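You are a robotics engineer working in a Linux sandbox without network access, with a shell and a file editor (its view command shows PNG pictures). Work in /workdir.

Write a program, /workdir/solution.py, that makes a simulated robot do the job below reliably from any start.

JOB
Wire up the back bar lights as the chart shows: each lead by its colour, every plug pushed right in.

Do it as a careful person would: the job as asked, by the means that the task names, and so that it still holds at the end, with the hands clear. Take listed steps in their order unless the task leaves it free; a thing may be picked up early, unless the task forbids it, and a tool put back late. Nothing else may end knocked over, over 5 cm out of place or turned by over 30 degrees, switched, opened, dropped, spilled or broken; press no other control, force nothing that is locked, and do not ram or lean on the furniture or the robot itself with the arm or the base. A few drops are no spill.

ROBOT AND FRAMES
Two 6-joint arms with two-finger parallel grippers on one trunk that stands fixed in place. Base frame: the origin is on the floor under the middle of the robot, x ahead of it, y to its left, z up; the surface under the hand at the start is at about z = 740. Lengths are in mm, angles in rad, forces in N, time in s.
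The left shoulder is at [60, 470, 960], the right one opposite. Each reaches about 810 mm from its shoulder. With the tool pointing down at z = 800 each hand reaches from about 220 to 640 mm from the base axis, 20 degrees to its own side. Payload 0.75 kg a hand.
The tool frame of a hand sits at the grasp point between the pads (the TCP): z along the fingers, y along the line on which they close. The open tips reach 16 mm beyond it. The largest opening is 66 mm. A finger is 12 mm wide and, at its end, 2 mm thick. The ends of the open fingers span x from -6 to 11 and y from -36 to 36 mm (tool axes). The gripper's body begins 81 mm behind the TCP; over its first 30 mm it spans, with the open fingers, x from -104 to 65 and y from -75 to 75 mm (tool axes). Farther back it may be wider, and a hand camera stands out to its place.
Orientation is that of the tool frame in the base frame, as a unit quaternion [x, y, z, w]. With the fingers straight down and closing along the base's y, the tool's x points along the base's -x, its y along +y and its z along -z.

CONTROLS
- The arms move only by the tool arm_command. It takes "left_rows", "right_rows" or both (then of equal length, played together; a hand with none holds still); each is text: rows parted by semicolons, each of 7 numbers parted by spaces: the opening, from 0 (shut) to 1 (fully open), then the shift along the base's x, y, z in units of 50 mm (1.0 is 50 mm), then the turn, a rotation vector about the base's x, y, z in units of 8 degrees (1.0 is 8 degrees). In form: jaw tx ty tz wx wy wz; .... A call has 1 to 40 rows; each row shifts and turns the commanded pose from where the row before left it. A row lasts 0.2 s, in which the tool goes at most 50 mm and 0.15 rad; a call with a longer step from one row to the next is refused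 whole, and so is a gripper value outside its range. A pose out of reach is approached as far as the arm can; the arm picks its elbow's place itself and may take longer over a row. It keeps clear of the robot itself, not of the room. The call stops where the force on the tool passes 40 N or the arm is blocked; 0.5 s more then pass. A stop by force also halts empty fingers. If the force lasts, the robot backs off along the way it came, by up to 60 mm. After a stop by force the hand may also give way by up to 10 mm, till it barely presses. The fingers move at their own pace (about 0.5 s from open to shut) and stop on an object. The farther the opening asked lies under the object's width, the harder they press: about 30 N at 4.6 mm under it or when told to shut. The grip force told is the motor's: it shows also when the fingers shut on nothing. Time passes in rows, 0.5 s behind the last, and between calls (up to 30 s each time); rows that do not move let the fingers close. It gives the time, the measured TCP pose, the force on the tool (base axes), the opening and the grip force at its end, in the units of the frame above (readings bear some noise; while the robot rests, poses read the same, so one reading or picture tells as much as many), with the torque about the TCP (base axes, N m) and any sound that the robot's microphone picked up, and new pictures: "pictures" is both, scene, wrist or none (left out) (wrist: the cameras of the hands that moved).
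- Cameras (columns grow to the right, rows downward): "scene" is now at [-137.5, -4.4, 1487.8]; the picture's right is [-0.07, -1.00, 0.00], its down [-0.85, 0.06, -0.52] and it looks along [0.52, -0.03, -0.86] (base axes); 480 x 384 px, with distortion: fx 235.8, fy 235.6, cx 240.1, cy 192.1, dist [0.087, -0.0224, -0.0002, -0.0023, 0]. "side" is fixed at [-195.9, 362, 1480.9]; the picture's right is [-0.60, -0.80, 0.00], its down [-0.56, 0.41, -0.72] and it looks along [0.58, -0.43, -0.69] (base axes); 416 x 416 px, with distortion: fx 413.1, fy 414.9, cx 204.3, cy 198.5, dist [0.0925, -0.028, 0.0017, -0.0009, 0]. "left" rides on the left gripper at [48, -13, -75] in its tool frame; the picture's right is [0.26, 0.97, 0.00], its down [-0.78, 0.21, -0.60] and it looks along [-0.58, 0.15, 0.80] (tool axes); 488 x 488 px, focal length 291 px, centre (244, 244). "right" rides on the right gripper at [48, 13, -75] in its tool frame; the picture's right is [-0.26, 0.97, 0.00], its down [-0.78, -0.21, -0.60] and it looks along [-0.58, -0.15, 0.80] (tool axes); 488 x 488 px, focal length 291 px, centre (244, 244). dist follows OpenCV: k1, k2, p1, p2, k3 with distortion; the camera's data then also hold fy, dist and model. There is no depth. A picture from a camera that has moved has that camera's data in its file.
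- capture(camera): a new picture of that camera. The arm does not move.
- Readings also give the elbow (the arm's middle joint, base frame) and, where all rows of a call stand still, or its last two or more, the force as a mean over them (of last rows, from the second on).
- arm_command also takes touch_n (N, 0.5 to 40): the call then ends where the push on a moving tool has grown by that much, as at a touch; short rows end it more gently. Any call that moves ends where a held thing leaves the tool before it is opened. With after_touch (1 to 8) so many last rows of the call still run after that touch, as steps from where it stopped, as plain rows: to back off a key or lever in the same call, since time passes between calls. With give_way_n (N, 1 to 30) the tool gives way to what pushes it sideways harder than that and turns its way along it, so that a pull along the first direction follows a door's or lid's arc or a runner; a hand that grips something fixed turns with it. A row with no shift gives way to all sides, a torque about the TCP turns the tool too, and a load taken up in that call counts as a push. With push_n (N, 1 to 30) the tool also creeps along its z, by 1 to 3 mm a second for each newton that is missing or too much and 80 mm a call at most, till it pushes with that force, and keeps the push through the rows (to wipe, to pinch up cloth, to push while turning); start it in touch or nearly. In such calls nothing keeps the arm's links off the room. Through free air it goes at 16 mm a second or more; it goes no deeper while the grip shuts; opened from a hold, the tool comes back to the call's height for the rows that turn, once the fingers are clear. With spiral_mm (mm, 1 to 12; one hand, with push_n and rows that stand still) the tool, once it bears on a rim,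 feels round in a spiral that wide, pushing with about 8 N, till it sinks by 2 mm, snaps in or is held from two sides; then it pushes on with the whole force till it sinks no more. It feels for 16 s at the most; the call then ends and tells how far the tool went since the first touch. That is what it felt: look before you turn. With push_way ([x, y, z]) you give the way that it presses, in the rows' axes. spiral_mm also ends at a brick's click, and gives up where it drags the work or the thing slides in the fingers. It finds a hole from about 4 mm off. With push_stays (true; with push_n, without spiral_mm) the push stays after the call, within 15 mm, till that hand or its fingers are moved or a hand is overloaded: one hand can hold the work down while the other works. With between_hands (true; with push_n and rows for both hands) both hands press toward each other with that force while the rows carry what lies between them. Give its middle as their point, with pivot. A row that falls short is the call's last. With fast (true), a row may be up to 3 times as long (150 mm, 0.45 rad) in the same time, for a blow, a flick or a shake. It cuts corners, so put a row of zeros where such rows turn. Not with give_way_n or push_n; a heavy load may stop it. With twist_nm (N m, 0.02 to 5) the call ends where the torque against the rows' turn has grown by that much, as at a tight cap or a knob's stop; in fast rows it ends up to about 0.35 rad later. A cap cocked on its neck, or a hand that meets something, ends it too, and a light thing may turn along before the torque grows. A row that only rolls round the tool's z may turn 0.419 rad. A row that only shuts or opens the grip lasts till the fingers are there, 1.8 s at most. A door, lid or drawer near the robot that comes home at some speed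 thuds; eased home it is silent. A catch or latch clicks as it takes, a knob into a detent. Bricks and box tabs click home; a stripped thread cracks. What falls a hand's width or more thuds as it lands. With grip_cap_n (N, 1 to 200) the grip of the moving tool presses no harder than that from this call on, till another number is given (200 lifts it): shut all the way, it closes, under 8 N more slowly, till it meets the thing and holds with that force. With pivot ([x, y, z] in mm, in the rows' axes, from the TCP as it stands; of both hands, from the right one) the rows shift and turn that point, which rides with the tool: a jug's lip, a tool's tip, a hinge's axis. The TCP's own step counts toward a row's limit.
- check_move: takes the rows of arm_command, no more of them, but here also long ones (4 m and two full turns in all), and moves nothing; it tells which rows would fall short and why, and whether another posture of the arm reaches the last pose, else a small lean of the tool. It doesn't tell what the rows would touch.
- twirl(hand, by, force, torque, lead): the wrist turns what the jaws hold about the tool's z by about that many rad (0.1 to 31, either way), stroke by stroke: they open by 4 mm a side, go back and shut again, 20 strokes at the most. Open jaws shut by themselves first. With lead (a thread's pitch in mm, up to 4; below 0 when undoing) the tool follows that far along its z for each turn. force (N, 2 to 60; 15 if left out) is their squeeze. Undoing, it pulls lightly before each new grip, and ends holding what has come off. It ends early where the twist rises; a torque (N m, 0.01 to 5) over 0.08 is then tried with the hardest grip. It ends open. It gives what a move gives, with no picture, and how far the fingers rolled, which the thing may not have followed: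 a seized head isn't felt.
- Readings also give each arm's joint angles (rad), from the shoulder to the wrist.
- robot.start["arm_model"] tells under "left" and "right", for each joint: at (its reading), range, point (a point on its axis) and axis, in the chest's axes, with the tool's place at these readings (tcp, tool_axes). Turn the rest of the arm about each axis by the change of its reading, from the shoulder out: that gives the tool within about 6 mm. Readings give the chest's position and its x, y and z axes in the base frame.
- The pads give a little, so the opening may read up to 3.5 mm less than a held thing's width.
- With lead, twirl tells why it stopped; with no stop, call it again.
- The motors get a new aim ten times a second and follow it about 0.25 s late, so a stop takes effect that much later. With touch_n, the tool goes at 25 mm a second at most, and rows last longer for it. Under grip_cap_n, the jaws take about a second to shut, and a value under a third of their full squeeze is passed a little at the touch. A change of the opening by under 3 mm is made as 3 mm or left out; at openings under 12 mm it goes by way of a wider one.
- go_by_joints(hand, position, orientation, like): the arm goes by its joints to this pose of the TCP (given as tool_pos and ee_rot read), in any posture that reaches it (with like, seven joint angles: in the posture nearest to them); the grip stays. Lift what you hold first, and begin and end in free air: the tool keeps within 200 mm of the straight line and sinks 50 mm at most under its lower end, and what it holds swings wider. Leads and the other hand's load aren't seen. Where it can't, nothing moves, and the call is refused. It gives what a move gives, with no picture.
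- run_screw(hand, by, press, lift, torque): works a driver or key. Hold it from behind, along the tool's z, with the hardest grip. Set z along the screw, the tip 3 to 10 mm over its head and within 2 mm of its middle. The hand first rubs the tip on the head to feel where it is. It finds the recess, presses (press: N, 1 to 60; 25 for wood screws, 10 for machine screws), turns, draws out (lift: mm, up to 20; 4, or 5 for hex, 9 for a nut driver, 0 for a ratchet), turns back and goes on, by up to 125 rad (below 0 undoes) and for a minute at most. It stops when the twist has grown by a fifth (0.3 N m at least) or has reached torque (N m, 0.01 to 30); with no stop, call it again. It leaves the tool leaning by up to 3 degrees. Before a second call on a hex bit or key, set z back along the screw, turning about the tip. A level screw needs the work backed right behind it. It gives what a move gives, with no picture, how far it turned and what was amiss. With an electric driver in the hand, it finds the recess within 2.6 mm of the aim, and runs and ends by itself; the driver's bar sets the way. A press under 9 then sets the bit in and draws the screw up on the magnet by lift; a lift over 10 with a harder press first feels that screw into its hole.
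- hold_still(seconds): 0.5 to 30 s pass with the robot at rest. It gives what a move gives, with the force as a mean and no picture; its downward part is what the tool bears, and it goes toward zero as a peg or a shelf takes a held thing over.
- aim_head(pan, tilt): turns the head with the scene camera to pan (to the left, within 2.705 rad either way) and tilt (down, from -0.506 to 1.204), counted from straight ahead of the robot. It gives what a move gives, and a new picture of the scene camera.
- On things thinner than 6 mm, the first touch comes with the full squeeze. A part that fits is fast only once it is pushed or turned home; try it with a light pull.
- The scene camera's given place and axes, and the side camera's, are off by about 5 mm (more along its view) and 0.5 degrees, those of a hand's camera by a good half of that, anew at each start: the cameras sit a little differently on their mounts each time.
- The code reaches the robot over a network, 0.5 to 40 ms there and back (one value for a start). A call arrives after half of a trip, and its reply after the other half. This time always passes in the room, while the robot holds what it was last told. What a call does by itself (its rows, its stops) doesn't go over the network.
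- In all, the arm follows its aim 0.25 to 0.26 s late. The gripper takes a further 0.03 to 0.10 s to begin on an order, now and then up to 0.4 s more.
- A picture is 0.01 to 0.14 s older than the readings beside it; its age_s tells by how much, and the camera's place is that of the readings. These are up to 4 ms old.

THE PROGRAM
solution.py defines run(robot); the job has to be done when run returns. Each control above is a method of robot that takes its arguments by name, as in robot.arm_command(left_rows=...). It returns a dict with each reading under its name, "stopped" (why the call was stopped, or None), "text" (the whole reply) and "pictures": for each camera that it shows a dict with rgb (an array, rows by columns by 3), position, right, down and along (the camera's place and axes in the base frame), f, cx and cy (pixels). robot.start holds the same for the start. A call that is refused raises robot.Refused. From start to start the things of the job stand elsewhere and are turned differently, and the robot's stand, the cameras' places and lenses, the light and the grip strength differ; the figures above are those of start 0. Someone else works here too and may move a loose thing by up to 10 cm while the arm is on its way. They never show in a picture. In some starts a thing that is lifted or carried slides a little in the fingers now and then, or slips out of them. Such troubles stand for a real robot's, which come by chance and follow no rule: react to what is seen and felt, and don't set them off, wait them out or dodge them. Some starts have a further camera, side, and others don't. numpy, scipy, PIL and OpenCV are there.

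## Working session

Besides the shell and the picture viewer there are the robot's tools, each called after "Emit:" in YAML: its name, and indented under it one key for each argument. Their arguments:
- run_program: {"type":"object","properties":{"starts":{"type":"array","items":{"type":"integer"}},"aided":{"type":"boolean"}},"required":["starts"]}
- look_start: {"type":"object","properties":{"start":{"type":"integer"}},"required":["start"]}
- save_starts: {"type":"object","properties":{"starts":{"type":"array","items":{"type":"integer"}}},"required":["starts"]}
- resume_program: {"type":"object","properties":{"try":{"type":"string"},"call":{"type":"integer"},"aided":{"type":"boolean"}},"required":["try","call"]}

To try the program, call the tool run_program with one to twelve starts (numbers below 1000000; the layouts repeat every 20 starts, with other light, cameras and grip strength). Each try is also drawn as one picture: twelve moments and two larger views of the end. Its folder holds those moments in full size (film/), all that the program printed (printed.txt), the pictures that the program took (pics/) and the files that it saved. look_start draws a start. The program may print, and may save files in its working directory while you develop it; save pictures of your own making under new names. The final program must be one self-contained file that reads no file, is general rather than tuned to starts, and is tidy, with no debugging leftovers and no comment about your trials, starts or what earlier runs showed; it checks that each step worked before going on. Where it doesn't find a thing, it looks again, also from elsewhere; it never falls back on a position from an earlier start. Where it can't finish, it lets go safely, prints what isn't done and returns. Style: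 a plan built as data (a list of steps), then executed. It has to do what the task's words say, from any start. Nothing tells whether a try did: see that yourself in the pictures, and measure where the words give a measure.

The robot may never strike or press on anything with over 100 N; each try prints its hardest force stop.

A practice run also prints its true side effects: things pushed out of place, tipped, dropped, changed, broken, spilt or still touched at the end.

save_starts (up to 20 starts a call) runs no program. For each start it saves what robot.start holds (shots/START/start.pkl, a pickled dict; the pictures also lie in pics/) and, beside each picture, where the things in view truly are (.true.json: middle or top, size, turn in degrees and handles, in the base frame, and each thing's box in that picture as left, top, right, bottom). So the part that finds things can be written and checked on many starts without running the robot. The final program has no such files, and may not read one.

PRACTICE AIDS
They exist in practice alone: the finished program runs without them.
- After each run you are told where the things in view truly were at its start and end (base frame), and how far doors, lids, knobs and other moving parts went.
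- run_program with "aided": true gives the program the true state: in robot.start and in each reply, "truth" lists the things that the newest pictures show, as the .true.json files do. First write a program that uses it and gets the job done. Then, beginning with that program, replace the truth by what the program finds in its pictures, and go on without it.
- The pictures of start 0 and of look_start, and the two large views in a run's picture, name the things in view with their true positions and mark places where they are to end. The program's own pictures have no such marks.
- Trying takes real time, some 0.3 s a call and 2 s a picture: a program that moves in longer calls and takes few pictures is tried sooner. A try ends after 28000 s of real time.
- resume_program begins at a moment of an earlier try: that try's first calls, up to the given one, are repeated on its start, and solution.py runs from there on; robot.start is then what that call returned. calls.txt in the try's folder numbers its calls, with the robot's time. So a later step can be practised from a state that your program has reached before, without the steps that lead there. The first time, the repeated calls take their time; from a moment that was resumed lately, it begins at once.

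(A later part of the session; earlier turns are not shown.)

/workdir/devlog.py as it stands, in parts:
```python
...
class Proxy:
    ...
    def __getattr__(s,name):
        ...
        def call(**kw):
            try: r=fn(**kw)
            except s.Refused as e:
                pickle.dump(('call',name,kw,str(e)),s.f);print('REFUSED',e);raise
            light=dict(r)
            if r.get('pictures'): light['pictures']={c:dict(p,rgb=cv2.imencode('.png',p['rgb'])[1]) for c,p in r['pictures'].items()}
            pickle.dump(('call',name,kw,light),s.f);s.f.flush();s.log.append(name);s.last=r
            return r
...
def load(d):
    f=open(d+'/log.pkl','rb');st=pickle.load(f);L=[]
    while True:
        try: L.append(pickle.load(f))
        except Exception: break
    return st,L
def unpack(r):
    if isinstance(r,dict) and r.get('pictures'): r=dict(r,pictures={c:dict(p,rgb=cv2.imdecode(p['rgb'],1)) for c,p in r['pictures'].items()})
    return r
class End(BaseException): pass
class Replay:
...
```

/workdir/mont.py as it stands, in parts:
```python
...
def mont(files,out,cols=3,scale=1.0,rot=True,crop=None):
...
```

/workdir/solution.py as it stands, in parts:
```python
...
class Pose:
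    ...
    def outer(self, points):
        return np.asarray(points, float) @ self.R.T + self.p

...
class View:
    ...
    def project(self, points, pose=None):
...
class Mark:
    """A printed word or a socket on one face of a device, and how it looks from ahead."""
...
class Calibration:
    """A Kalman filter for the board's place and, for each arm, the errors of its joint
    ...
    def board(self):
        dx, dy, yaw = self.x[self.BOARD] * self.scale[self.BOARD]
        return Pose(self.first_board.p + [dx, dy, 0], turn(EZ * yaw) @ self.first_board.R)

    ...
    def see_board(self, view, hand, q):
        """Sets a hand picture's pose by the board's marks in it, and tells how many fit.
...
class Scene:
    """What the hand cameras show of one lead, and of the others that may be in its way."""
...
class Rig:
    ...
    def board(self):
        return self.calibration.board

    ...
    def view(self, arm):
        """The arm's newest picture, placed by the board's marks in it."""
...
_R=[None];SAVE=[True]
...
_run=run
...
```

```bash
cd /workdir && cut -c1-200 runs/011_start19/out.txt | grep -v "push from\|choose"
```

```text
  9 board [439.8   6.1 740. ] {'left': 8, 'right': 8}
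  9 ===== black aside {}
 14 find 4 ['(401,370,77°)0.79/0.79', '(339,105,-108°)0.29/0.74']
 16 close_in 0s left behind 3 pitch 10 roll -10 relay clutter 0.00 cost 6.7 plug (402,369,78°) [0.79]
 19 take w 11.6 N 33.3 miss [-0.3 -1.5 -0.6]
 19 rest at 0s (344,584,90°)
 25 find 2 ['(338,585,90°)0.83/0.83']
 25 ===== white aside {}
 28 find 3 ['(341,22,99°)0.90/0.90']
 30 close_in 1s left behind 3 pitch 0 roll 0 relay clutter 0.00 cost 6.0 plug (340,22,99°) [0.94]
 33 take w 11.6 N 33.2 miss [ 1.2 -1.2 -0.5]
 33 rest at 0s (296,608,90°)
 38 find 1 ['(294,609,92°)0.84/0.84', '(303,334,-89°)0.38/0.83']
 38 ===== yellow shelf light {('r', 20): 0.0, ('r', 15): 0.2, ('r', 25): 0.2}
 40 find 1 ['(204,-125,-98°)0.97/0.97']
 42 close_in 1s right behind 3 pitch 10 roll -10 FIT clutter 0.00 cost 0.9 plug (204,-124,-98°) [0.97]
 45 take w 11.6 N 33.4 miss [ 0.1  1.2 -0.2]
 46 hold True [ 1.4  0.  -0.6] pitch 1.4 0.20 [ 69  86 -39] w 11.6 tip [-3.7 -2.8] roll 0
 62     SNAP -2.5/6,-6 -1.4/6,-7 -0.3/6,-5 1.0/7,-6 2.0/7,-7 2.5/10,-5 3.9/14,-7 4.6/15,-7 5.6/18,-8 6.6/23,-10 10.0/19,-5* 10.7/24,-6 10.5/-2,3
 64 gap shelf light 0.0 [-0.   0.5  0. ] 0.22 [ 54  91 -25] 6
 64 ===== red menu light {('r', 20): 0.5, ('r', 15): 0.8, ('r', 25): 0.8}
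 66 find 2 ['(428,-122,-79°)0.80/0.80']
 68 close_in 1s right behind 78 pitch 0 roll 10 relay clutter 0.00 cost 13.2 plug (429,-128,-81°) [0.78]
 71 take w 2.0 N 33.1 miss [-0.7  0.8 -0.6]
 71 rest at 0s (332,-52,-90°)
 76 find 1 ['(337,-85,-88°)0.95/0.95']
 78 close_in 0s right behind 3 pitch 20 roll 0 FIT clutter 0.00 cost 0.5 plug (338,-85,-88°) [0.96]
 81 take w 11.6 N 33.0 miss [ 2.  -0.2  0.4]
 82 hold True [ 1.7  0.  -0.7] pitch -0.0 0.24 [ 67  75 -40] w 11.6 tip [-0.9 -3.5] roll -8
 97     SNAP -2.0/4,-5 -0.9/5,-5 0.5/5,-5 1.8/4,-3 2.6/8,-4 4.0/12,-5 5.2/10,-2 5.9/17,-6 6.6/17,-4 7.4/23,-8 10.4/21,-5* 11.3/26,-6 11.0/1,-1
 99 gap menu light -0.5 [ 0.5 -0.   0. ] 0.26 [ 44  86 -39] 7
 99 ===== blue till light {('r', 20): 1.0, ('r', 15): 1.2, ('r', 25): 1.3}
100 find 1 ['(338,-313,-95°)0.84/0.84']
102 close_in 0s right behind 3 pitch 0 roll 0 relay clutter 0.17 cost 10.9 plug (339,-312,-95°) [0.91]
105 take w 11.6 N 32.8 miss [-0.4 -0.2  0.2]
105 rest at 0s (356,-376,-90°)
110 find 1 ['(356,-377,-90°)0.83/0.83']
112 close_in 0s right behind 3 pitch 0 roll 0 relay clutter 0.18 cost 11.1 plug (357,-377,-90°) [0.92]
115 take w 11.6 N 32.8 miss [-0.2 -0.2  0.2]
115 rest at 0s (356,-448,-90°)
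121 find 2 ['(355,-448,-90°)0.80/0.80']
123 close_in 1s right behind 3 pitch 0 roll 0 relay clutter 0.16 cost 10.7 plug (355,-448,-90°) [0.92]
126 take w 11.6 N 33.0 miss [-0.3 -0.5  0.1]
126 rest at 0s (368,-508,-90°)
132 find 2 ['(368,-510,-89°)0.79/0.79']
134 close_in 1s right behind 3 pitch 0 roll 0 relay clutter 0.17 cost 10.9 plug (369,-509,-89°) [0.89]
137 take w 11.6 N 33.0 miss [0.7 0.  0.2]
137 rest at 0s (368,-580,-90°)
143 find 2 ['(368,-581,-90°)0.80/0.80']
145 close_in 1s right behind 3 pitch 0 roll 0 relay clutter 0.12 cost 10.2 plug (369,-581,-90°) [0.9]
148 take w 11.6 N 32.4 miss [0.4 0.1 0. ]
148 rest at 0s (308,-592,-90°)
154 find 2 ['(306,-593,-90°)0.82/0.82']
156 close_in 0s right behind 3 pitch 0 roll 0 relay clutter 0.11 cost 10.0 plug (307,-592,-90°) [0.9]
159 take w 11.6 N 31.9 miss [-0.2  0.1 -0.1]
159 rest at 0s (368,-592,-90°)
167 find 4 ['(367,-593,-88°)0.76/0.76']
171 close_in 1s right behind 7 pitch 0 roll 0 rev relay clutter 0.03 cost 9.0 plug (369,-594,-88°) [0.86]
174 take w 11.6 N 33.0 miss [-0.2  0.3 -0.3]
174 rest at 0s (308,-592,-90°)
180 find 2 ['(307,-592,-90°)0.82/0.82']
182 close_in 0s right behind 94 pitch 0 roll 0 relay clutter 0.00 cost 12.3 plug (307,-592,-90°) [0.82]
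185 take w 2.3 N 32.7 miss [ 0.1  0.3 -0. ]
185 rest at 0s (368,-592,-90°)
202 find 12 ['(365,-129,89°)0.10/0.55']
205 close_in 0s right behind 46 pitch 0 roll 0 relay clutter 0.00 cost 11.2 plug (365,-129,89°) [0.55]
208 take w 2.3 N 32.5 miss [ 0.3 -0.4  0.3]
208 rest at 0s (356,-28,90°)
221 find 5 ['(369,-536,-91°)0.80/0.80', '(355,-28,90°)0.47/0.92']
223 close_in 1s right behind 3 pitch 0 roll 0 relay clutter 0.16 cost 10.7 plug (370,-536,-91°) [0.92]
226 take w 11.6 N 33.2 miss [ 0.6 -0.4 -0.1]
226 rest at 0s (319,-568,-90°)
230 TROUBLE in carry_out : the blue lead won't come to lie well
Left for later: the blue lead won't come to lie well.
230 ===== yellow splitter C {('r', 20): 0.0, ('r', 15): 0.2, ('r', 25): 0.2}
232 find 1 ['(240,151,97°)0.96/0.96']
235 close_in 1s right behind 3 pitch 30 roll 10 FIT clutter 0.00 cost 0.9 plug (239,150,97°) [0.95]
238 take w 11.6 N 33.0 miss [-0.1 -0.6  0.1]
239 hold True [ 2.3 -0.2  0.1] pitch -2.3 0.23 [ 62  66 -31] w 11.6 tip [-4.5 -1.2] roll 0
245 TROUBLE in line_up : the splitter C socket isn't in sight
251 find 1 ['(243,150,96°)0.95/0.95']
254 close_in 1s right behind 3 pitch 30 roll 10 FIT clutter 0.00 cost 0.9 plug (242,149,96°) [0.95]
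257 take w 11.2 N 33.2 miss [ 0.4 -0.9  0.1]
258 hold True [ 2.  -0.2  0.4] pitch -2.3 0.21 [ 60  67 -32] w 11.2 tip [-3.7 -1.4] roll 0
264 TROUBLE in line_up : the splitter C socket isn't in sight
270 find 1 ['(243,150,95°)0.95/0.95']
272 close_in 1s left behind 3 pitch 15 roll 10 FIT clutter 0.00 cost 2.8 plug (243,148,94°) [0.94]
275 take w 11.6 N 32.8 miss [-0.9 -1.3 -0.3]
276 hold True [ 0.8  0.  -0.3] pitch 0.9 0.26 [ 78  88 -42] w 11.6 tip [-3.9 -2.7] roll -16
291     SNAP -3.2/6,8 -1.0/3,4 -0.7/8,12 0.1/6,8 0.7/9,11 3.0/6,4 3.9/14,15 4.7/13,9 6.4/19,17 10.0/21,17* 10.3/25,18 9.7/-8,-12
293 gap splitter C -0.2 [ 0.2  1.5 -0.2] 0.19 [ 49  68 -40] 3
293 ===== blue splitter B {('l', 20): 0.5, ('r', 20): 0.5, ('r', 25): 0.6}
301 find 4 ['(324,-64,74°)0.75/0.75']
304 close_in 1s right behind 3 pitch 0 roll 0 relay clutter 0.10 cost 9.8 plug (324,-60,73°) [0.83]
307 take w 11.6 N 32.3 miss [0.1 2.8 0.2]
307 rest at 0s (356,8,70°)
319 find 4 ['(356,10,69°)0.69/0.69']
322 close_in 0s left behind 38 pitch 0 roll 0 relay clutter 0.00 cost 10.9 plug (356,10,69°) [0.69]
325 take w 2.0 N 32.9 miss [ 1.6  0.7 -0. ]
325 rest at 0s (356,236,70°)
326 STOP stopped in row 6 (left hand): the force on the tool passed its limit at 48 N (the readings are from after the 
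326 TROUBLE in lay_down : a move was cut short: stopped in row 6 (left hand): the force on the tool passed its limit at 48 N (the readin
337 find 4 ['(353,15,73°)0.69/0.69']
342 close_in 1s left behind 3 pitch 20 roll -10 FIT clutter 0.01 cost 2.2 plug (353,15,72°) [0.72]
345 take w 11.6 N 32.7 miss [-0.3 -0.4  0. ]
346 hold True [0. 0. 0.] pitch -0.9 0.30 [ 74  78 -40] w 11.6 tip [-2.4 -2.3] roll -8
363 STOP stopped in row 1 (left hand): the arm was blocked; the commanded pose is now the measured one
363     SNAP -3.5/7,10 -1.5/8,11 -0.9/8,11 -0.4/7,10 0.8/8,10 2.0/7,7 3.0/10,10 3.7/11,7 4.9/18,16 5.8/20,17 6.8/24,16 7.8/30,20 13.0/30,17* 12.1/-0,-1
365 gap splitter B -0.2 [0.2 0.3 0. ] 0.33 [ 48  86 -43] 5
365 ===== red splitter A {('l', 20): 0.0, ('l', 15): 0.2, ('l', 25): 0.2}
366 find 1 ['(302,155,90°)0.91/0.91']
368 close_in 0s left behind 3 pitch 20 roll 0 FIT clutter 0.00 cost 0.0 plug (302,154,89°) [0.95]
371 take w 11.6 N 32.9 miss [ 1.3 -0.9 -0. ]
372 hold True [ 1.2 -0.  -0.5] pitch -0.0 0.32 [ 76  85 -45] w 11.6 tip [-1.2 -4.1] roll 0
387 STOP stopped in row 2 (left hand): the arm was blocked; the commanded pose is now the measured one
387     SNAP -2.8/6,10 -2.6/7,10 -1.0/7,9 0.7/6,8 1.5/6,6 2.1/7,6 3.7/10,5 4.7/16,14 5.9/19,11 6.9/24,16 7.4/29,17 11.3/30,15* 14.7/-4,-7
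389 gap splitter A -0.4 [ 0.4 -0.   0.1] 0.35 [ 47  88 -42] 7
389 ===== black aside {}
391 find 2 ['(335,585,90°)0.82/0.82']
391 ===== white splitter IN {('l', 20): 0.0, ('l', 15): 0.2, ('l', 25): 0.2}
392 find 1 ['(304,334,-89°)0.91/0.91']
394 close_in 1s left behind 94 pitch 0 roll 0 relay clutter 0.00 cost 12.3 plug (306,335,-89°) [0.9]
397 take w 2.3 N 33.1 miss [-0.5  0.4 -1.1]
397 rest at 0s (332,272,-90°)
403 find 2 ['(330,224,-87°)0.87/0.87', '(311,497,97°)0.42/0.87']
405 close_in 1s left behind 3 pitch 20 roll 0 FIT clutter 0.00 cost 0.0 plug (330,223,-88°) [0.94]
408 take w 11.6 N 33.3 miss [-0.9  1.2 -0.2]
409 hold True [ 1.1  0.2 -0.1] pitch -0.9 0.36 [ 11  78 -39] w 11.6 tip [-3.4 -4.5] roll 0
424     SNAP -2.7/6,8 -0.8/5,7 -0.2/6,8 0.9/5,6 2.2/6,7 3.6/11,8 4.5/8,3 4.9/15,11 6.1/19,12 6.9/21,8 10.6/22,10* 11.0/29,15 10.3/-0,-1
426 gap splitter IN 0.2 [-0.2 -0.3  0.2] 0.53 [ 46  88 -41] 5
426 ===== white dimmer OUT {('l', 20): 0.0, ('l', 15): 0.2, ('l', 25): 0.4}
427 find 1 ['(257,265,110°)0.87/0.87']
429 close_in 1s left behind 3 pitch 15 roll 0 FIT clutter 0.00 cost 0.2 plug (258,264,110°) [0.93]
432 take w 11.6 N 33.1 miss [ 0.8  1.6 -0.6]
433 hold True [0. 0. 0.] pitch -0.9 0.36 [ 21  90 -43] w 11.6 tip [-0.9 -5.1] roll 0
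446     SNAP -2.3/6,6 -1.5/6,6 -0.7/5,4 0.9/6,6 2.9/9,6 3.6/10,5 5.4/14,8 7.0/12,4 9.3/16,8* 10.6/19,6 10.5/1,0
448 gap dimmer OUT 0.2 [-0.2 -0.2  0.6] 0.51 [ 53  89 -40] 7
448 ===== black dimmer IN {('l', 20): 0.5, ('l', 10): 0.5, ('l', 15): 0.8}
449 find 1 ['(290,318,-107°)0.83/0.83', '(339,585,89°)0.29/0.74']
451 close_in 1s left behind 3 pitch 20 roll 0 FIT clutter 0.00 cost 0.5 plug (292,318,-107°) [0.81]
454 take w 11.6 N 33.1 miss [-0.3 -0.4 -0.4]
455 hold True [ 2.3  0.2 -0.8] pitch -0.9 0.34 [ 74  74 -41] w 11.6 tip [-4.  -3.8] roll 8
470     SNAP -2.4/5,4 -1.3/6,5 -0.2/5,4 0.3/6,4 2.8/5,3 4.3/10,6 5.4/12,6 6.2/13,4 7.4/17,5 9.2/19,6 11.5/20,5* 11.5/25,9 11.1/-1,1
472 gap dimmer IN -1.0 [ 1.   0.  -0.2] 0.41 [ 39  70 -43] 5
472 ===== black power pack OUT {('l', 10): 1.0, ('l', 20): 1.0, ('l', 15): 1.2}
473 find 1 ['(276,415,100°)0.81/0.81']
475 close_in 0s left behind 3 pitch 20 roll 0 FIT clutter 0.00 cost 1.0 plug (278,413,101°) [0.8]
478 take w 11.6 N 32.9 miss [-0.1  0.2 -0.8]
479 hold True [ 2.2  0.2 -0.7] pitch -0.0 0.38 [ 63  74 -41] w 11.6 tip [-3.6 -3.9] roll 16
494     SNAP -2.4/6,4 -1.5/5,2 -0.4/5,4 0.6/5,3 3.7/5,1 4.5/9,5 6.0/13,6 7.4/13,3 7.9/18,6 9.7/20,6 11.4/21,5* 11.5/28,7 11.2/-2,-1
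496 gap power pack OUT -1.0 [ 1.   0.5 -0.2] 0.39 [ 35  68 -43] 2
498 gap menu light -0.1 [0.1 0.2 0. ] 0.23 [ 42  84 -41] 4
499 gap shelf light 0.3 [-0.3 -0.   0.1] 0.21 [ 48  87 -40] 4
500 gap splitter C 1.5 [-1.5 -0.3  0.5] 0.20 [ 49  84 -39] 4
501 gap splitter B 0.2 [-0.2  0.3  0.2] 0.20 [ 45  90 -39] 7
503 gap splitter A -0.0 [0.  0.  0.2] 0.33 [ 45  88 -39] 5
504 gap splitter IN 0.4 [-0.4 -0.3  0.4] 0.52 [ 46  88 -42] 4
505 gap dimmer OUT 0.6 [-0.6 -0.2  0.8] 0.51 [ 49  89 -41] 4
506 gap dimmer IN -0.8 [ 0.8 -0.2 -0.6] 0.42 [ 40  72 -46] 3
507 gap power pack OUT -1.0 [ 1.  -0.2 -0.3] 0.37 [ 41  75 -46] 2
507 ===== black aside {}
507 ===== white aside {}
507 ===== blue till light {('r', 20): 1.0, ('r', 15): 1.2, ('r', 25): 1.3}
510 find 2 ['(324,-457,-91°)0.81/0.81']
512 close_in 0s right behind 3 pitch 0 roll 0 relay clutter 0.17 cost 10.9 plug (325,-457,-91°) [0.92]
514 STOP stopped in row 1 (right hand): the force on the tool passed its limit at 40 N (the readings are from after the
515 take w 11.6 N 33.2 miss [0.3 0.3 0.2]
515 rest at 0s (271,-423,-90°)
520 find 1 ['(267,-438,-94°)0.81/0.81']
522 close_in 0s right behind 3 pitch 0 roll 10 rev relay clutter 0.20 cost 11.8 plug (267,-440,-95°) [0.89]
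525 take w 11.6 N 33.1 miss [-0.7  1.2 -0.3]
525 rest at 0s (319,-411,-110°)
530 find 1 ['(315,-427,-126°)0.89/0.89']
532 close_in 1s right behind 3 pitch 0 roll 0 relay clutter 0.20 cost 11.4 plug (317,-427,-127°) [0.92]
535 take w 11.6 N 33.5 miss [-0.8 -3.  -0. ]
535 rest at 0s (259,-411,-110°)
540 find 1 ['(256,-415,-127°)0.84/0.84']
542 close_in 1s right behind 3 pitch 0 roll 10 rev relay clutter 0.20 cost 11.8 plug (257,-416,-127°) [0.85]
545 take w 11.6 N 33.0 miss [-1.2  1.4 -0.3]
545 rest at 0s (319,-423,-90°)
550 find 1 ['(318,-426,-103°)0.82/0.82']
552 close_in 0s right behind 3 pitch 0 roll 0 relay clutter 0.18 cost 11.1 plug (319,-426,-103°) [0.91]
555 take w 11.6 N 33.2 miss [ 0.1 -0.4  0.1]
555 rest at 0s (259,-424,-110°)
560 find 1 ['(259,-425,-115°)0.81/0.81']
562 close_in 1s right behind 3 pitch 0 roll 10 rev relay clutter 0.20 cost 11.8 plug (259,-426,-115°) [0.88]
565 take w 11.6 N 33.2 miss [ 0.1  0.2 -0.2]
565 rest at 0s (319,-436,-90°)
570 find 1 ['(319,-438,-92°)0.78/0.78']
572 close_in 1s right behind 3 pitch 0 roll 0 relay clutter 0.18 cost 11.1 plug (320,-438,-92°) [0.93]
575 take w 11.6 N 33.1 miss [ 0.4  0.1 -0.1]
575 rest at 0s (259,-424,-90°)
580 find 1 ['(257,-429,-96°)0.79/0.79']
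582 close_in 1s right behind 3 pitch 0 roll 10 rev relay clutter 0.17 cost 11.3 plug (257,-430,-96°) [0.89]
585 take w 11.6 N 32.7 miss [ 0.9  0.3 -0.6]
585 rest at 0s (355,-388,-90°)
590 find 1 ['(344,-434,-101°)0.86/0.86']
592 close_in 1s right behind 3 pitch 0 roll 0 relay clutter 0.20 cost 11.4 plug (346,-433,-102°) [0.91]
595 take w 11.6 N 33.3 miss [0.4 1.8 0.2]
595 rest at 0s (283,-424,-90°)
600 find 1 ['(281,-428,-101°)0.80/0.80']
603 close_in 1s right behind 3 pitch 0 roll 0 rev relay clutter 0.18 cost 11.1 plug (281,-429,-102°) [0.89]
606 take w 11.6 N 33.0 miss [-0.  -0.   0.2]
606 rest at 0s (355,-388,-90°)
610 TROUBLE in carry_out : the blue lead won't come to lie well
Left for later: the blue lead won't come to lie well.
610 ===== black aside {}
611 gap menu light -0.3 [ 0.3  0.2 -0.1] 0.26 [ 48  89 -41] 4
612 gap shelf light 0.3 [-0.3  0.   0.1] 0.21 [ 46  90 -39] 4
613 gap splitter C 1.5 [-1.5 -0.   0.3] 0.18 [ 50  83 -36] 4
614 gap splitter B -0.3 [0.3 1.2 0. ] 0.17 [ 45  70 -35] 7
616 gap splitter A -0.2 [0.2 0.  0. ] 0.33 [ 46  85 -40] 5
617 gap splitter IN 0.6 [-0.6 -0.3  0.6] 0.52 [ 45  90 -43] 4
618 gap dimmer OUT -0.0 [0.  0.  0.2] 0.51 [ 50  88 -40] 4
619 gap dimmer IN -0.7 [ 0.7 -0.3 -0.4] 0.39 [ 41  72 -46] 3
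620 gap power pack OUT -0.8 [ 0.8 -0.2 -0.1] 0.37 [ 40  73 -46] 2
620 ===== black aside {}
620 ===== white aside {}
620 ===== blue till light {('r', 20): 1.0, ('r', 15): 1.2, ('r', 25): 1.3}
623 find 2 ['(349,-408,-122°)0.85/0.85']
625 close_in 0s right behind 3 pitch 0 roll 0 relay clutter 0.17 cost 10.9 plug (350,-408,-123°) [0.92]
628 take w 11.6 N 33.2 miss [1.2 0.3 0.3]
628 rest at 0s (295,-436,-110°)
633 find 1 ['(293,-436,-111°)0.79/0.79']
635 close_in 1s right behind 3 pitch 0 roll 0 rev relay clutter 0.20 cost 11.4 plug (293,-437,-111°) [0.88]
638 take w 11.6 N 33.3 miss [-0.  -0.4  0.3]
638 rest at 0s (367,-436,-90°)
644 find 2 ['(366,-435,-92°)0.80/0.80']
646 close_in 0s right behind 3 pitch 0 roll 0 relay clutter 0.13 cost 10.4 plug (367,-435,-93°) [0.93]
648 STOP stopped in row 1 (right hand): the force on the tool passed its limit at 40 N (the readings are from after the
649 take w 11.6 N 32.7 miss [-0.1  0.7  0.4]
649 rest at 0s (307,-436,-90°)
654 find 1 ['(306,-437,-97°)0.80/0.80']
656 close_in 0s right behind 3 pitch 0 roll 0 relay clutter 0.19 cost 11.2 plug (307,-438,-97°) [0.92]
658 STOP stopped in row 1 (right hand): the force on the tool passed its limit at 40 N (the readings are from after the
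659 take w 11.6 N 32.9 miss [-0.3  1.2  0.2]
659 rest at 0s (259,-400,-110°)
664 find 1 ['(255,-405,-130°)0.87/0.87']
666 close_in 1s right behind 3 pitch 0 roll 10 rev relay clutter 0.20 cost 11.8 plug (256,-405,-130°) [0.87]
669 take w 11.6 N 32.4 miss [-0.4  1.8 -0.5]
669 rest at 0s (319,-424,-90°)
674 find 1 ['(320,-427,-101°)0.78/0.78']
676 close_in 1s right behind 3 pitch 0 roll 0 relay clutter 0.19 cost 11.2 plug (320,-427,-102°) [0.91]
679 take w 11.6 N 32.7 miss [ 0.2 -0.2  0.2]
679 rest at 0s (259,-424,-110°)
684 find 1 ['(257,-425,-116°)0.82/0.82']
687 close_in 1s right behind 3 pitch 0 roll 10 rev relay clutter 0.20 cost 11.8 plug (257,-427,-116°) [0.87]
690 take w 11.6 N 33.4 miss [ 0.5  1.2 -0.3]
690 rest at 0s (319,-412,-110°)
695 find 1 ['(319,-414,-120°)0.88/0.88']
697 close_in 1s right behind 3 pitch 0 roll 0 relay clutter 0.20 cost 11.4 plug (321,-414,-120°) [0.91]
700 take w 11.6 N 33.1 miss [0.7 2.1 0.6]
700 rest at 0s (259,-412,-110°)
705 find 1 ['(259,-416,-122°)0.86/0.86']
707 close_in 1s right behind 3 pitch 0 roll 10 rev relay clutter 0.19 cost 11.6 plug (259,-416,-122°) [0.85]
710 take w 11.6 N 32.8 miss [-0.4  0.3 -0.2]
710 rest at 0s (319,-424,-90°)
715 find 1 ['(317,-428,-105°)0.80/0.80']
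717 close_in 1s right behind 3 pitch 0 roll 0 rev relay clutter 0.20 cost 11.4 plug (317,-430,-105°) [0.89]
719 STOP stopped in row 1 (right hand): the force on the tool passed its limit at 40 N (the readings are from after the
720 take w 11.6 N 33.6 miss [ 0.4 -0.6  0.5]
720 rest at 0s (259,-424,-110°)
724 TROUBLE in carry_out : the blue lead won't come to lie well
Left for later: the blue lead won't come to lie well.
724 ===== black aside {}
725 gap menu light -0.1 [0.1 0.2 0.1] 0.25 [ 46  86 -40] 4
726 gap shelf light 0.5 [-0.5  0.   0.2] 0.20 [ 47  90 -40] 4
727 gap splitter C 1.3 [-1.3 -0.3  0.3] 0.19 [ 49  86 -38] 4
728 gap splitter B -0.5 [ 0.5  1.2 -0.2] 0.17 [ 45  67 -34] 7
730 gap splitter A -0.2 [0.2 0.2 0. ] 0.34 [ 46  89 -41] 5
731 gap splitter IN 0.6 [-0.6 -0.3  0.6] 0.52 [ 45  88 -42] 4
732 gap dimmer OUT 0.4 [-0.4 -0.2  0.4] 0.50 [ 49  85 -41] 4
733 gap dimmer IN -0.7 [ 0.7 -0.3 -0.4] 0.40 [ 41  73 -47] 4
734 gap power pack OUT -1.1 [ 1.1 -0.  -0.4] 0.38 [ 41  72 -46] 2
Not done: blue lead into till light
735 END real 2404 cpu 109
```

```bash
cd /workdir && ls runs/011_start19 | head -30; cat mont.py; cat t_off.py
```

```text
014_survey.jpg
016_hover.jpg
019_rest.jpg
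025_survey.jpg
028_survey.jpg
030_hover.jpg
033_rest.jpg
038_survey.jpg
040_survey.jpg
042_hover.jpg
046_hold.jpg
064_gap.jpg
066_survey.jpg
068_hover.jpg
071_rest.jpg
076_survey.jpg
078_hover.jpg
082_hold.jpg
099_gap.jpg
100_survey.jpg
102_hover.jpg
105_rest.jpg
110_survey.jpg
112_hover.jpg
115_rest.jpg
121_survey.jpg
123_hover.jpg
126_rest.jpg
132_survey.jpg
134_hover.jpg
import sys,cv2,numpy as np
def mont(files,out,cols=3,scale=1.0,rot=True,crop=None):
    ims=[]
    for f in files:
        im=cv2.imread(f) if isinstance(f,str) else f
        if crop: im=im[crop[1]:crop[3],crop[0]:crop[2]]
        if rot and isinstance(f,str) and ('left' in f or 'right' in f): im=im[::-1,::-1]
        im=cv2.resize(np.ascontiguousarray(im),None,fx=scale,fy=scale,interpolation=cv2.INTER_CUBIC)
        if isinstance(f,str): cv2.putText(im,f.split('/')[-1][:-4],(3,14),0,0.5,(0,255,255),1)
        ims.append(im)
    H=max(i.shape[0] for i in ims);W=max(i.shape[1] for i in ims)
    ims=[cv2.copyMakeBorder(i,0,H-i.shape[0],0,W-i.shape[1],0) for i in ims]
    cols=min(cols,len(ims))
    while len(ims)%cols: ims.append(np.zeros_like(ims[0]))
    cv2.imwrite(out,np.vstack([np.hstack(ims[r:r+cols]) for r in range(0,len(ims),cols)]))
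if __name__=='__main__':
    mont(sys.argv[4:],sys.argv[1],int(sys.argv[2]),float(sys.argv[3]))
import sys,os; sys.path.insert(0,'/workdir')
import solution as S
from devlog import *
os.makedirs('/workdir/v/off',exist_ok=True);d=os.path.abspath(sys.argv[1]);os.chdir('/workdir/v/off')
R=Replay(d);S._R[0]=R
try: S._run(R)
except End: print('end of replay')
```

View /workdir/runs/011_start19/123_hover.jpg

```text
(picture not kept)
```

```bash
cd /workdir && cat > t_ev.py <<'EOF'
import sys,os,pickle; sys.path.insert(0,'/workdir')
import solution as S, numpy as np, cv2
from devlog import *
os.makedirs('/workdir/v/off',exist_ok=True);d=os.path.abspath(sys.argv[1]);os.chdir('/workdir/v/off')
S.SAVE[0]=False
at=[int(a) for a in sys.argv[2:]]
R=Replay(d);S._R[0]=R
add=S.Scene.add
out=[]
def a(s,view,ev,*r):
    n=len(R.log)
    if n in at:
        im=np.uint8(view.rgb[:,:,::-1]).copy();m=im.copy()
        for c,col in dict(black=(255,0,255),white=(255,255,0),red=(0,0,255),blue=(255,0,0),yellow=(0,255,255)).items(): m[ev[c]>0.1]=col
        out.append(np.hstack([im[::-1,::-1],m[::-1,::-1]]))
        if n==at[-1]:
            cv2.imwrite('/workdir/v/ev.png',np.vstack(out));raise End()
    return add(s,view,ev,*r)
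S.Scene.add=a
so=sys.stdout;sys.stdout=open('/dev/null','w')
try: S._run(R)
except End: pass
EOF
time python t_ev.py runs/011_start19 121 123
```

```text
real	0m16.463s
user	0m15.378s
sys	0m0.733s
```

View /workdir/v/ev.png

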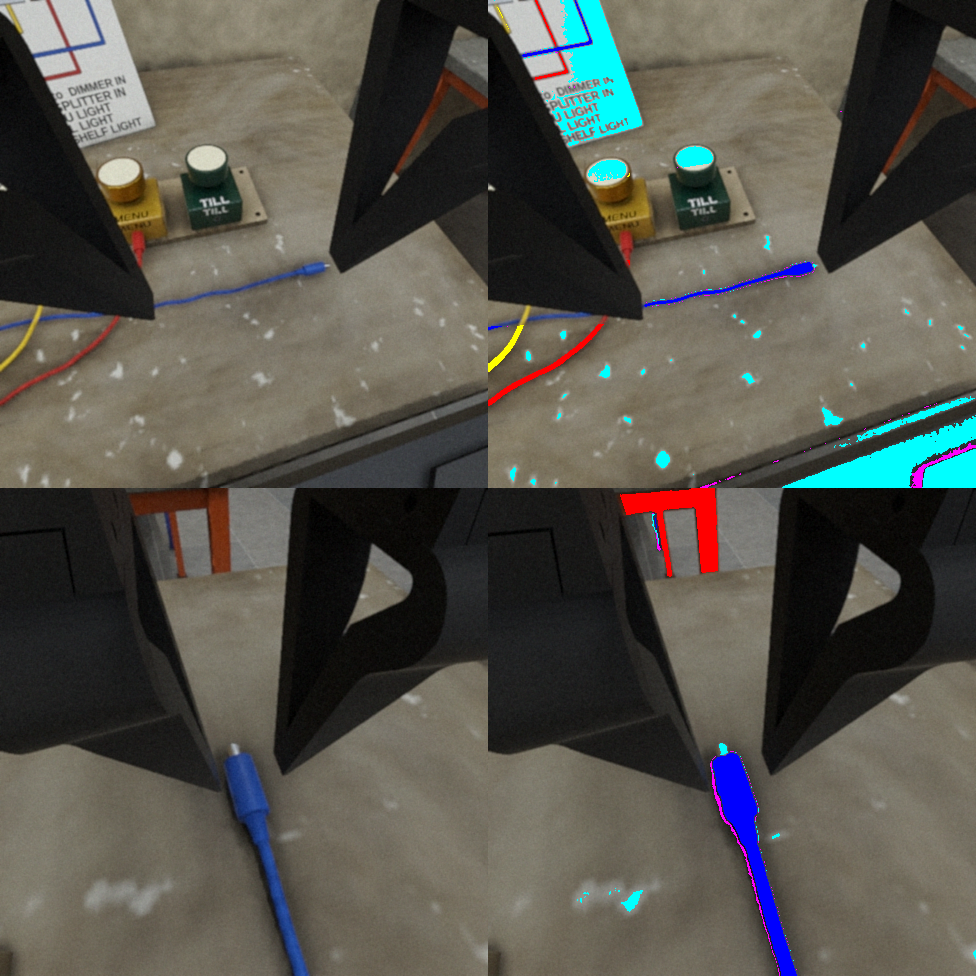

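```bash
cd /workdir && ls runs/011_start19/pics | sed -n '1,400p' | awk -F_ '$1>=238 && $1<=246 || $1>=318 && $1<=338' | tr '\n' ' '; cat > t_force.py <<'EOF'
import sys; sys.path.insert(0,'/workdir')
from devlog import *
np.set_printoptions(precision=1,suppress=True,linewidth=190)
st,L=load(sys.argv[1]);L=[l for l in L if l[0]=='call']
for i in range(int(sys.argv[3]),int(sys.argv[4])+1):
    _,n,k,r=L[i-1];h=sys.argv[2]
    rows=k.get(h+'_rows')
    rows=np.array([[float(x) for x in t.split()] for t in rows.split(';')]) if rows else np.zeros((0,7))
    print(i,n,len(rows),rows[:,1:4].sum(0)*50,'pos',np.array(r[h+'_tool_pos']),'F',np.array(r[h+'_ft_force']),r.get(h+'_mean force'),'w',r[h+'_width'],r['stopped'] and r['stopped'][:200],r.get('heard'))
EOF
python t_force.py runs/011_start19 left 322 330; python t_force.py runs/011_start19 right 511 515;python t_force.py runs/011_start19 right 646 649; python t_force.py runs/011_start3 left 312 316
```

```text
238_left.json 238_left.png 239_left.json 239_left.png 240_left.json 240_left.png 242_left.json 242_left.png 243_left.json 243_left.png 244_left.json 244_left.png 246_right.json 246_right.png 318_left.json 318_left.png 319_left.json 319_left.png 320_left.json 320_left.png 324_left.json 324_left.png 325_left.json 325_left.png 326_left.json 326_left.png 328_left.json 328_left.png 322 arm_command 9 [ -3.8  -1.  -27.2] pos [345.4 -31.6 784.5] F [ 1.2 -0.4  3.1] None w 14.2 None None
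323 arm_command 9 [ -0.5  -1.1 -29.3] pos [343.2 -30.6 756.6] F [-4.9 10.6  8.6] None w 13.9 None None
324 arm_command 5 [0. 0. 0.] pos [344.5 -31.  756.7] F [-6.2 13.1  8.7] [-6.2, 11.81, 8.4] w 2.0 None None
325 arm_command 5 [-0.1 -0.1 40.1] pos [340.2 -26.  771.1] F [ 1.  -2.2 -6.5] None w 2.0 None None
326 arm_command 19 [  8.6 222.3   4.5] pos [345.2  14.9 831.5] F [-0.4  0.7 -6.3] None w 1.7 stopped in row 6 (left hand): the force on the tool passed its limit at 48 N (the readings are from after the stop); the commanded pose is now the measured one None
327 arm_command 12 [ -0.5 -45.9 -56.8] pos [346.  -25.4 776.4] F [-2.6  2.8  3.3] None w 2.0 None None
328 arm_command 9 [ -1.2  -5.6 -15.7] pos [346.4 -29.9 761.1] F [-2.   3.6  3.7] None w 2.0 None None
329 arm_command 4 [0. 0. 0.] pos [345.2 -29.7 759.7] F [-5.4 10.4  1.7] [-5.82, 10.01, 2.99] w 13.9 None None
330 arm_command 5 [-0.2 -0.1 65.1] pos [343.2 -26.6 804. ] F [ 3.9 -6.2 -5.3] None w 13.9 None None
511 arm_command 24 [  68.5 -132.7 -176.4] pos [ 325.6 -456.7  813.8] F [0.3 0.3 3.2] None w 22.1 None None
512 arm_command 9 [ -0.6  -3.8 -29.9] pos [ 325.4 -461.2  783. ] F [ 0.5 -0.3  3.8] None w 22.1 None None
513 arm_command 9 [ -0.3   0.2 -28.7] pos [ 325.  -461.3  756. ] F [-0.7 -2.  11.5] None w 21.8 None None
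514 arm_command 5 [0. 0. 0.] pos [ 325.4 -461.2  756.1] F [-0.6 -0.1  0.4] [-2.2, -1.48, 12.79] w 11.6 stopped in row 1 (right hand): the force on the tool passed its limit at 40 N (the readings are from after the stop); the commanded pose is now the measured one None
515 arm_command 5 [-0.   0.5 40. ] pos [ 321.7 -461.   791.6] F [ 0.5 -0.9 -7.4] None w 11.6 None None
646 arm_command 9 [ -1.1  -3.7 -28.7] pos [ 367.8 -438.8  783.2] F [0.7 0.2 2.9] None w 21.8 None None
647 arm_command 9 [ -0.2  -0.5 -29.1] pos [ 367.8 -439.4  755.9] F [-2.3  0.  13.2] None w 21.4 None None
648 arm_command 5 [0. 0. 0.] pos [ 368.3 -439.3  756. ] F [ 0.4  0.  -3.1] [-2.64, -0.64, 16.78] w 16.2 stopped in row 1 (right hand): the force on the tool passed its limit at 40 N (the readings are from after the stop); the commanded pose is now the measured one None
649 arm_command 5 [ 0.   0.4 40.1] pos [ 364.4 -438.6  790.8] F [ 0.3 -0.5 -6.3] None w 11.6 None None
312 arm_command 21 [  92.3  -46.7 -173.4] pos [441.3 289.4 813.5] F [ 0.6 -0.9  3.6] None w 21.6 None None
313 arm_command 9 [ -2.4   2.5 -28.8] pos [440.1 293.6 786.2] F [ 0.8 -0.1  3.5] None w 21.6 None None
314 arm_command 9 [ -1.4  -1.9 -31. ] pos [438.6 291.8 757.2] F [-1.5  2.2 12.6] None w 22.1 None None
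315 arm_command 5 [0. 0. 0.] pos [437.4 290.9 757.4] F [ 0.  -0.7 -1.7] [-3.05, 2.96, 15.8] w 18.2 stopped in row 1 (left hand): the force on the tool passed its limit at 40 N (the readings are from after the stop); the commanded pose is now the measured one None
316 arm_command 5 [ 0.4  0.3 40. ] pos [433.1 292.8 788.9] F [ 0.4  0.2 -7.1] None w 11.5 None None
```

```bash
cd /workdir && ls runs/011_start19/pics | awk -F_ '$1>=246 && $1<=262' | grep png | tr '\n' ' '; cat > t_pic.py <<'EOF'
import sys; sys.path.insert(0,'/workdir')
from devlog import *
from mont import mont
st,L=load(sys.argv[1]);L=[l for l in L if l[0]=='call']
ims=[]
for i in map(int,sys.argv[2:]):
    r=unpack(L[i-1][3])
    for c,p in (r.get('pictures') or {}).items():
        im=np.uint8(255*(p['rgb'][::-1,::-1,::-1]/255)**.75).copy();cv2.putText(im,'%d %s'%(i,c),(3,14),0,.5,(0,255,255));ims.append(im)
mont(ims,'v/p.png',3 if len(ims)!=4 else 2)
EOF
python t_pic.py runs/011_start19 239 241 245 322; python mont.py v/m.png 1 1 runs/011_start19/319_survey.jpg runs/011_start19/325_rest.jpg runs/011_start19/337_survey.jpg
```

```text
246_right.png 247_right.png 256_right.png 258_left.png 260_right.png 262_left.png 
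```

View /workdir/v/p.png

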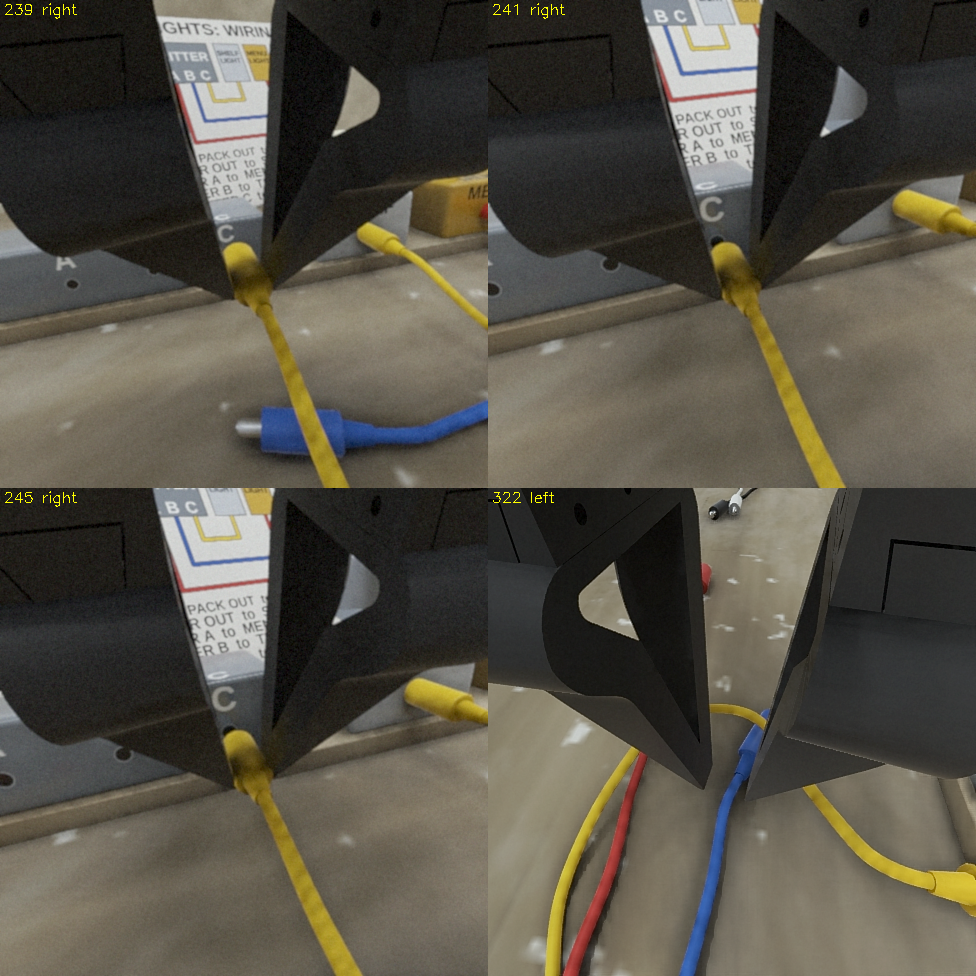

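View /workdir/v/m.png

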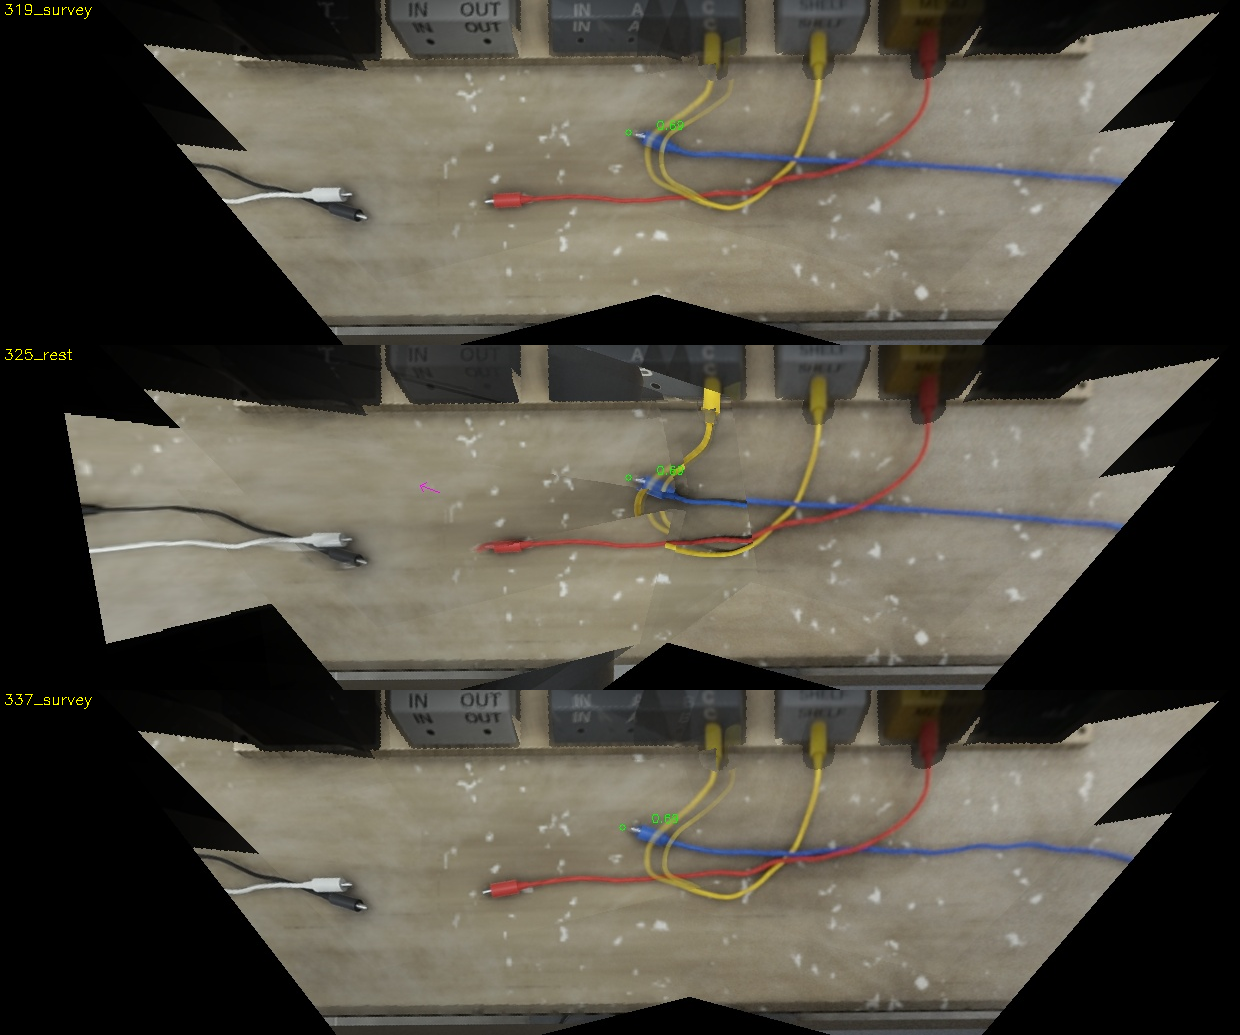

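```bash
cd /workdir && cat > t_mk.py <<'EOF'
import sys,os,pickle; sys.path.insert(0,'/workdir')
import solution as S, numpy as np, cv2
from devlog import *
os.makedirs('/workdir/v/off',exist_ok=True);d=os.path.abspath(sys.argv[1]);os.chdir('/workdir/v/off')
S.SAVE[0]=False
at=[int(a) for a in sys.argv[2:]]
R=Replay(d);S._R[0]=R
so=sys.stdout
sb=S.Calibration.see_board
import copy
D={}
def see(s,view,hand,q):
    n=len(R.log)
    if n in at: D[n]=copy.deepcopy((s,view,hand,q))
    r=sb(s,view,hand,q)
    if n>=at[-1]: pickle.dump(D,open('/workdir/v/mk.pkl','wb'));raise End()
    return r
S.Calibration.see_board=see
sys.stdout=open('/dev/null','w')
try: S._run(R)
except End: pass
EOF
python t_mk.py runs/011_start19 239 240 241 245; cat > t_mk2.py <<'EOF'
import sys,pickle; sys.path.insert(0,'/workdir')
import solution as S, numpy as np, cv2
D=pickle.load(open('v/mk.pkl','rb'))
f=S.Mark.find;sc=S.shifted_correlation;last=[None]
def scw(*a):
    last[0]=sc(*a);return last[0]
S.shifted_correlation=scw
def find(s,view,grey,board,reach):
    last[0]=None;r=f(s,view,grey,board,reach)
    if last[0] is not None:
        a,b=last[0];k=np.unravel_index(np.argmax(a*(b>.5)),a.shape)
        print('   ',s.name,'reach %.1f'%reach,'score %.2f seen %.2f'%(a[k],b[k]),k,a.shape,r is not None and np.round(r[1]-view.project(board.outer(r[0])),1))
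    elif 'splitter' in s.name and np.abs(view.project(board.outer(s.middle))-244).max()<244: print('   ',s.name,'skipped reach %.1f'%reach)
    return r
S.Mark.find=find
ims=[]
for n,(c,view,hand,q) in D.items():
    print(n);print(c.see_board(view,hand,q))
    im=np.uint8(255*(view.rgb[:,:,::-1]/255)**.75*(.6+.4*view.clear[...,None])).copy()
    for m in S.MARKS: cv2.circle(im,tuple(np.int32(view.project(c.board.outer(m.middle)))),2,(0,0,255),-1)
    ims.append(im[::-1,::-1])
from mont import mont
mont(ims,'v/p.png',2)
EOF
python t_mk2.py
cat > t_close.py <<'EOF'
import sys,glob; sys.path.insert(0,'/workdir')
from devlog import *
out=[]
for d in sorted(glob.glob('runs/01[01]*')):
    st,L=load(d);L=[l for l in L if l[0]=='call']
    for a,b in zip(L,L[1:]):
        for h in ('left','right'):
            ra,rb=a[2].get(h+'_rows'),b[2].get(h+'_rows')
            if ra and rb and isinstance(b[3],dict) and float(ra.split()[0])>.1 and float(rb.split()[0])==0:
                out.append((a[3][h+'_ft_force'][2],(b[3].get(h+'_mean force') or [0,0,0])[2],bool(b[3]['stopped']),b[3][h+'_width']))
o=np.array(out)
for lo in range(-2,24,2):
    m=(o[:,0]>=lo)&(o[:,0]<lo+2)
    if m.any(): print(lo,m.sum(),'stops',o[m,2].sum(),'mean after %.1f max %.1f'%(o[m,1].mean(),o[m,1].max()))
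EOF
python t_close.py
```

```text
239
    splitter, front: IN reach 9.7 score 0.01 seen -0.00 (np.int64(0), np.int64(0)) (77, 63) False
    splitter, front: A reach 7.4 score 0.58 seen 0.53 (np.int64(35), np.int64(19)) (55, 49) False
    splitter, front: B skipped reach 6.2
    splitter, front: C reach 5.6 score 0.41 seen 0.51 (np.int64(34), np.int64(36)) (39, 37) False
    menu light, front: MENU reach 9.0 score 0.11 seen 0.50 (np.int64(92), np.int64(25)) (93, 57) False
    splitter, lid: A skipped reach 7.4
    splitter, lid: B skipped reach 6.2
    splitter, lid: C skipped reach 5.7
    splitter, lid: SPLITTER skipped reach 7.0
    splitter A skipped reach 7.4
    splitter B skipped reach 6.3
    splitter C reach 5.8 score 0.00 seen -0.00 (np.int64(0), np.int64(0)) (41, 39) False
0
240
    splitter, front: A reach 7.8 score 0.82 seen 0.52 (np.int64(33), np.int64(25)) (61, 51) False
    splitter, front: B skipped reach 5.9
    splitter, front: C reach 5.2 score 0.94 seen 0.64 (np.int64(18), np.int64(16)) (37, 35) False
    splitter, lid: A skipped reach 7.8
    splitter, lid: B skipped reach 6.0
    splitter, lid: C skipped reach 5.2
    splitter, lid: SPLITTER skipped reach 6.9
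    splitter A skipped reach 7.6
    splitter B skipped reach 5.9
    splitter C reach 5.2 score 0.96 seen 0.55 (np.int64(20), np.int64(17)) (39, 35) False
0
241
    splitter, front: A reach 8.1 score 0.32 seen 0.66 (np.int64(39), np.int64(48)) (65, 53) False
    splitter, front: B skipped reach 6.0
    splitter, front: C reach 5.1 score 0.90 seen 0.54 (np.int64(19), np.int64(16)) (37, 35) False
    splitter, lid: B skipped reach 6.0
    splitter, lid: C skipped reach 5.2
    splitter, lid: SPLITTER skipped reach 7.0
    splitter A skipped reach 7.9
    splitter B reach 6.0 score 0.00 seen 0.00 (np.int64(0), np.int64(0)) (45, 39) False
    splitter C reach 5.2 score 0.33 seen 0.67 (np.int64(14), np.int64(30)) (39, 35) False
    shelf light reach 6.0 score 0.00 seen 0.00 (np.int64(0), np.int64(0)) (57, 39) False
0
0 1 stops 0.0 mean after 1.6 max 1.6
4 5 stops 0.0 mean after 5.4 max 9.9
6 36 stops 0.0 mean after 7.4 max 10.7
8 60 stops 0.0 mean after 9.2 max 14.1
10 32 stops 1.0 mean after 11.1 max 15.2
12 17 stops 2.0 mean after 14.1 max 17.1
14 13 stops 0.0 mean after 13.6 max 17.0
16 11 stops 3.0 mean after 17.0 max 22.8
18 4 stops 0.0 mean after 17.3 max 19.5
20 2 stops 1.0 mean after 19.1 max 20.7
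22 1 stops 0.0 mean after 16.4 max 16.4
```

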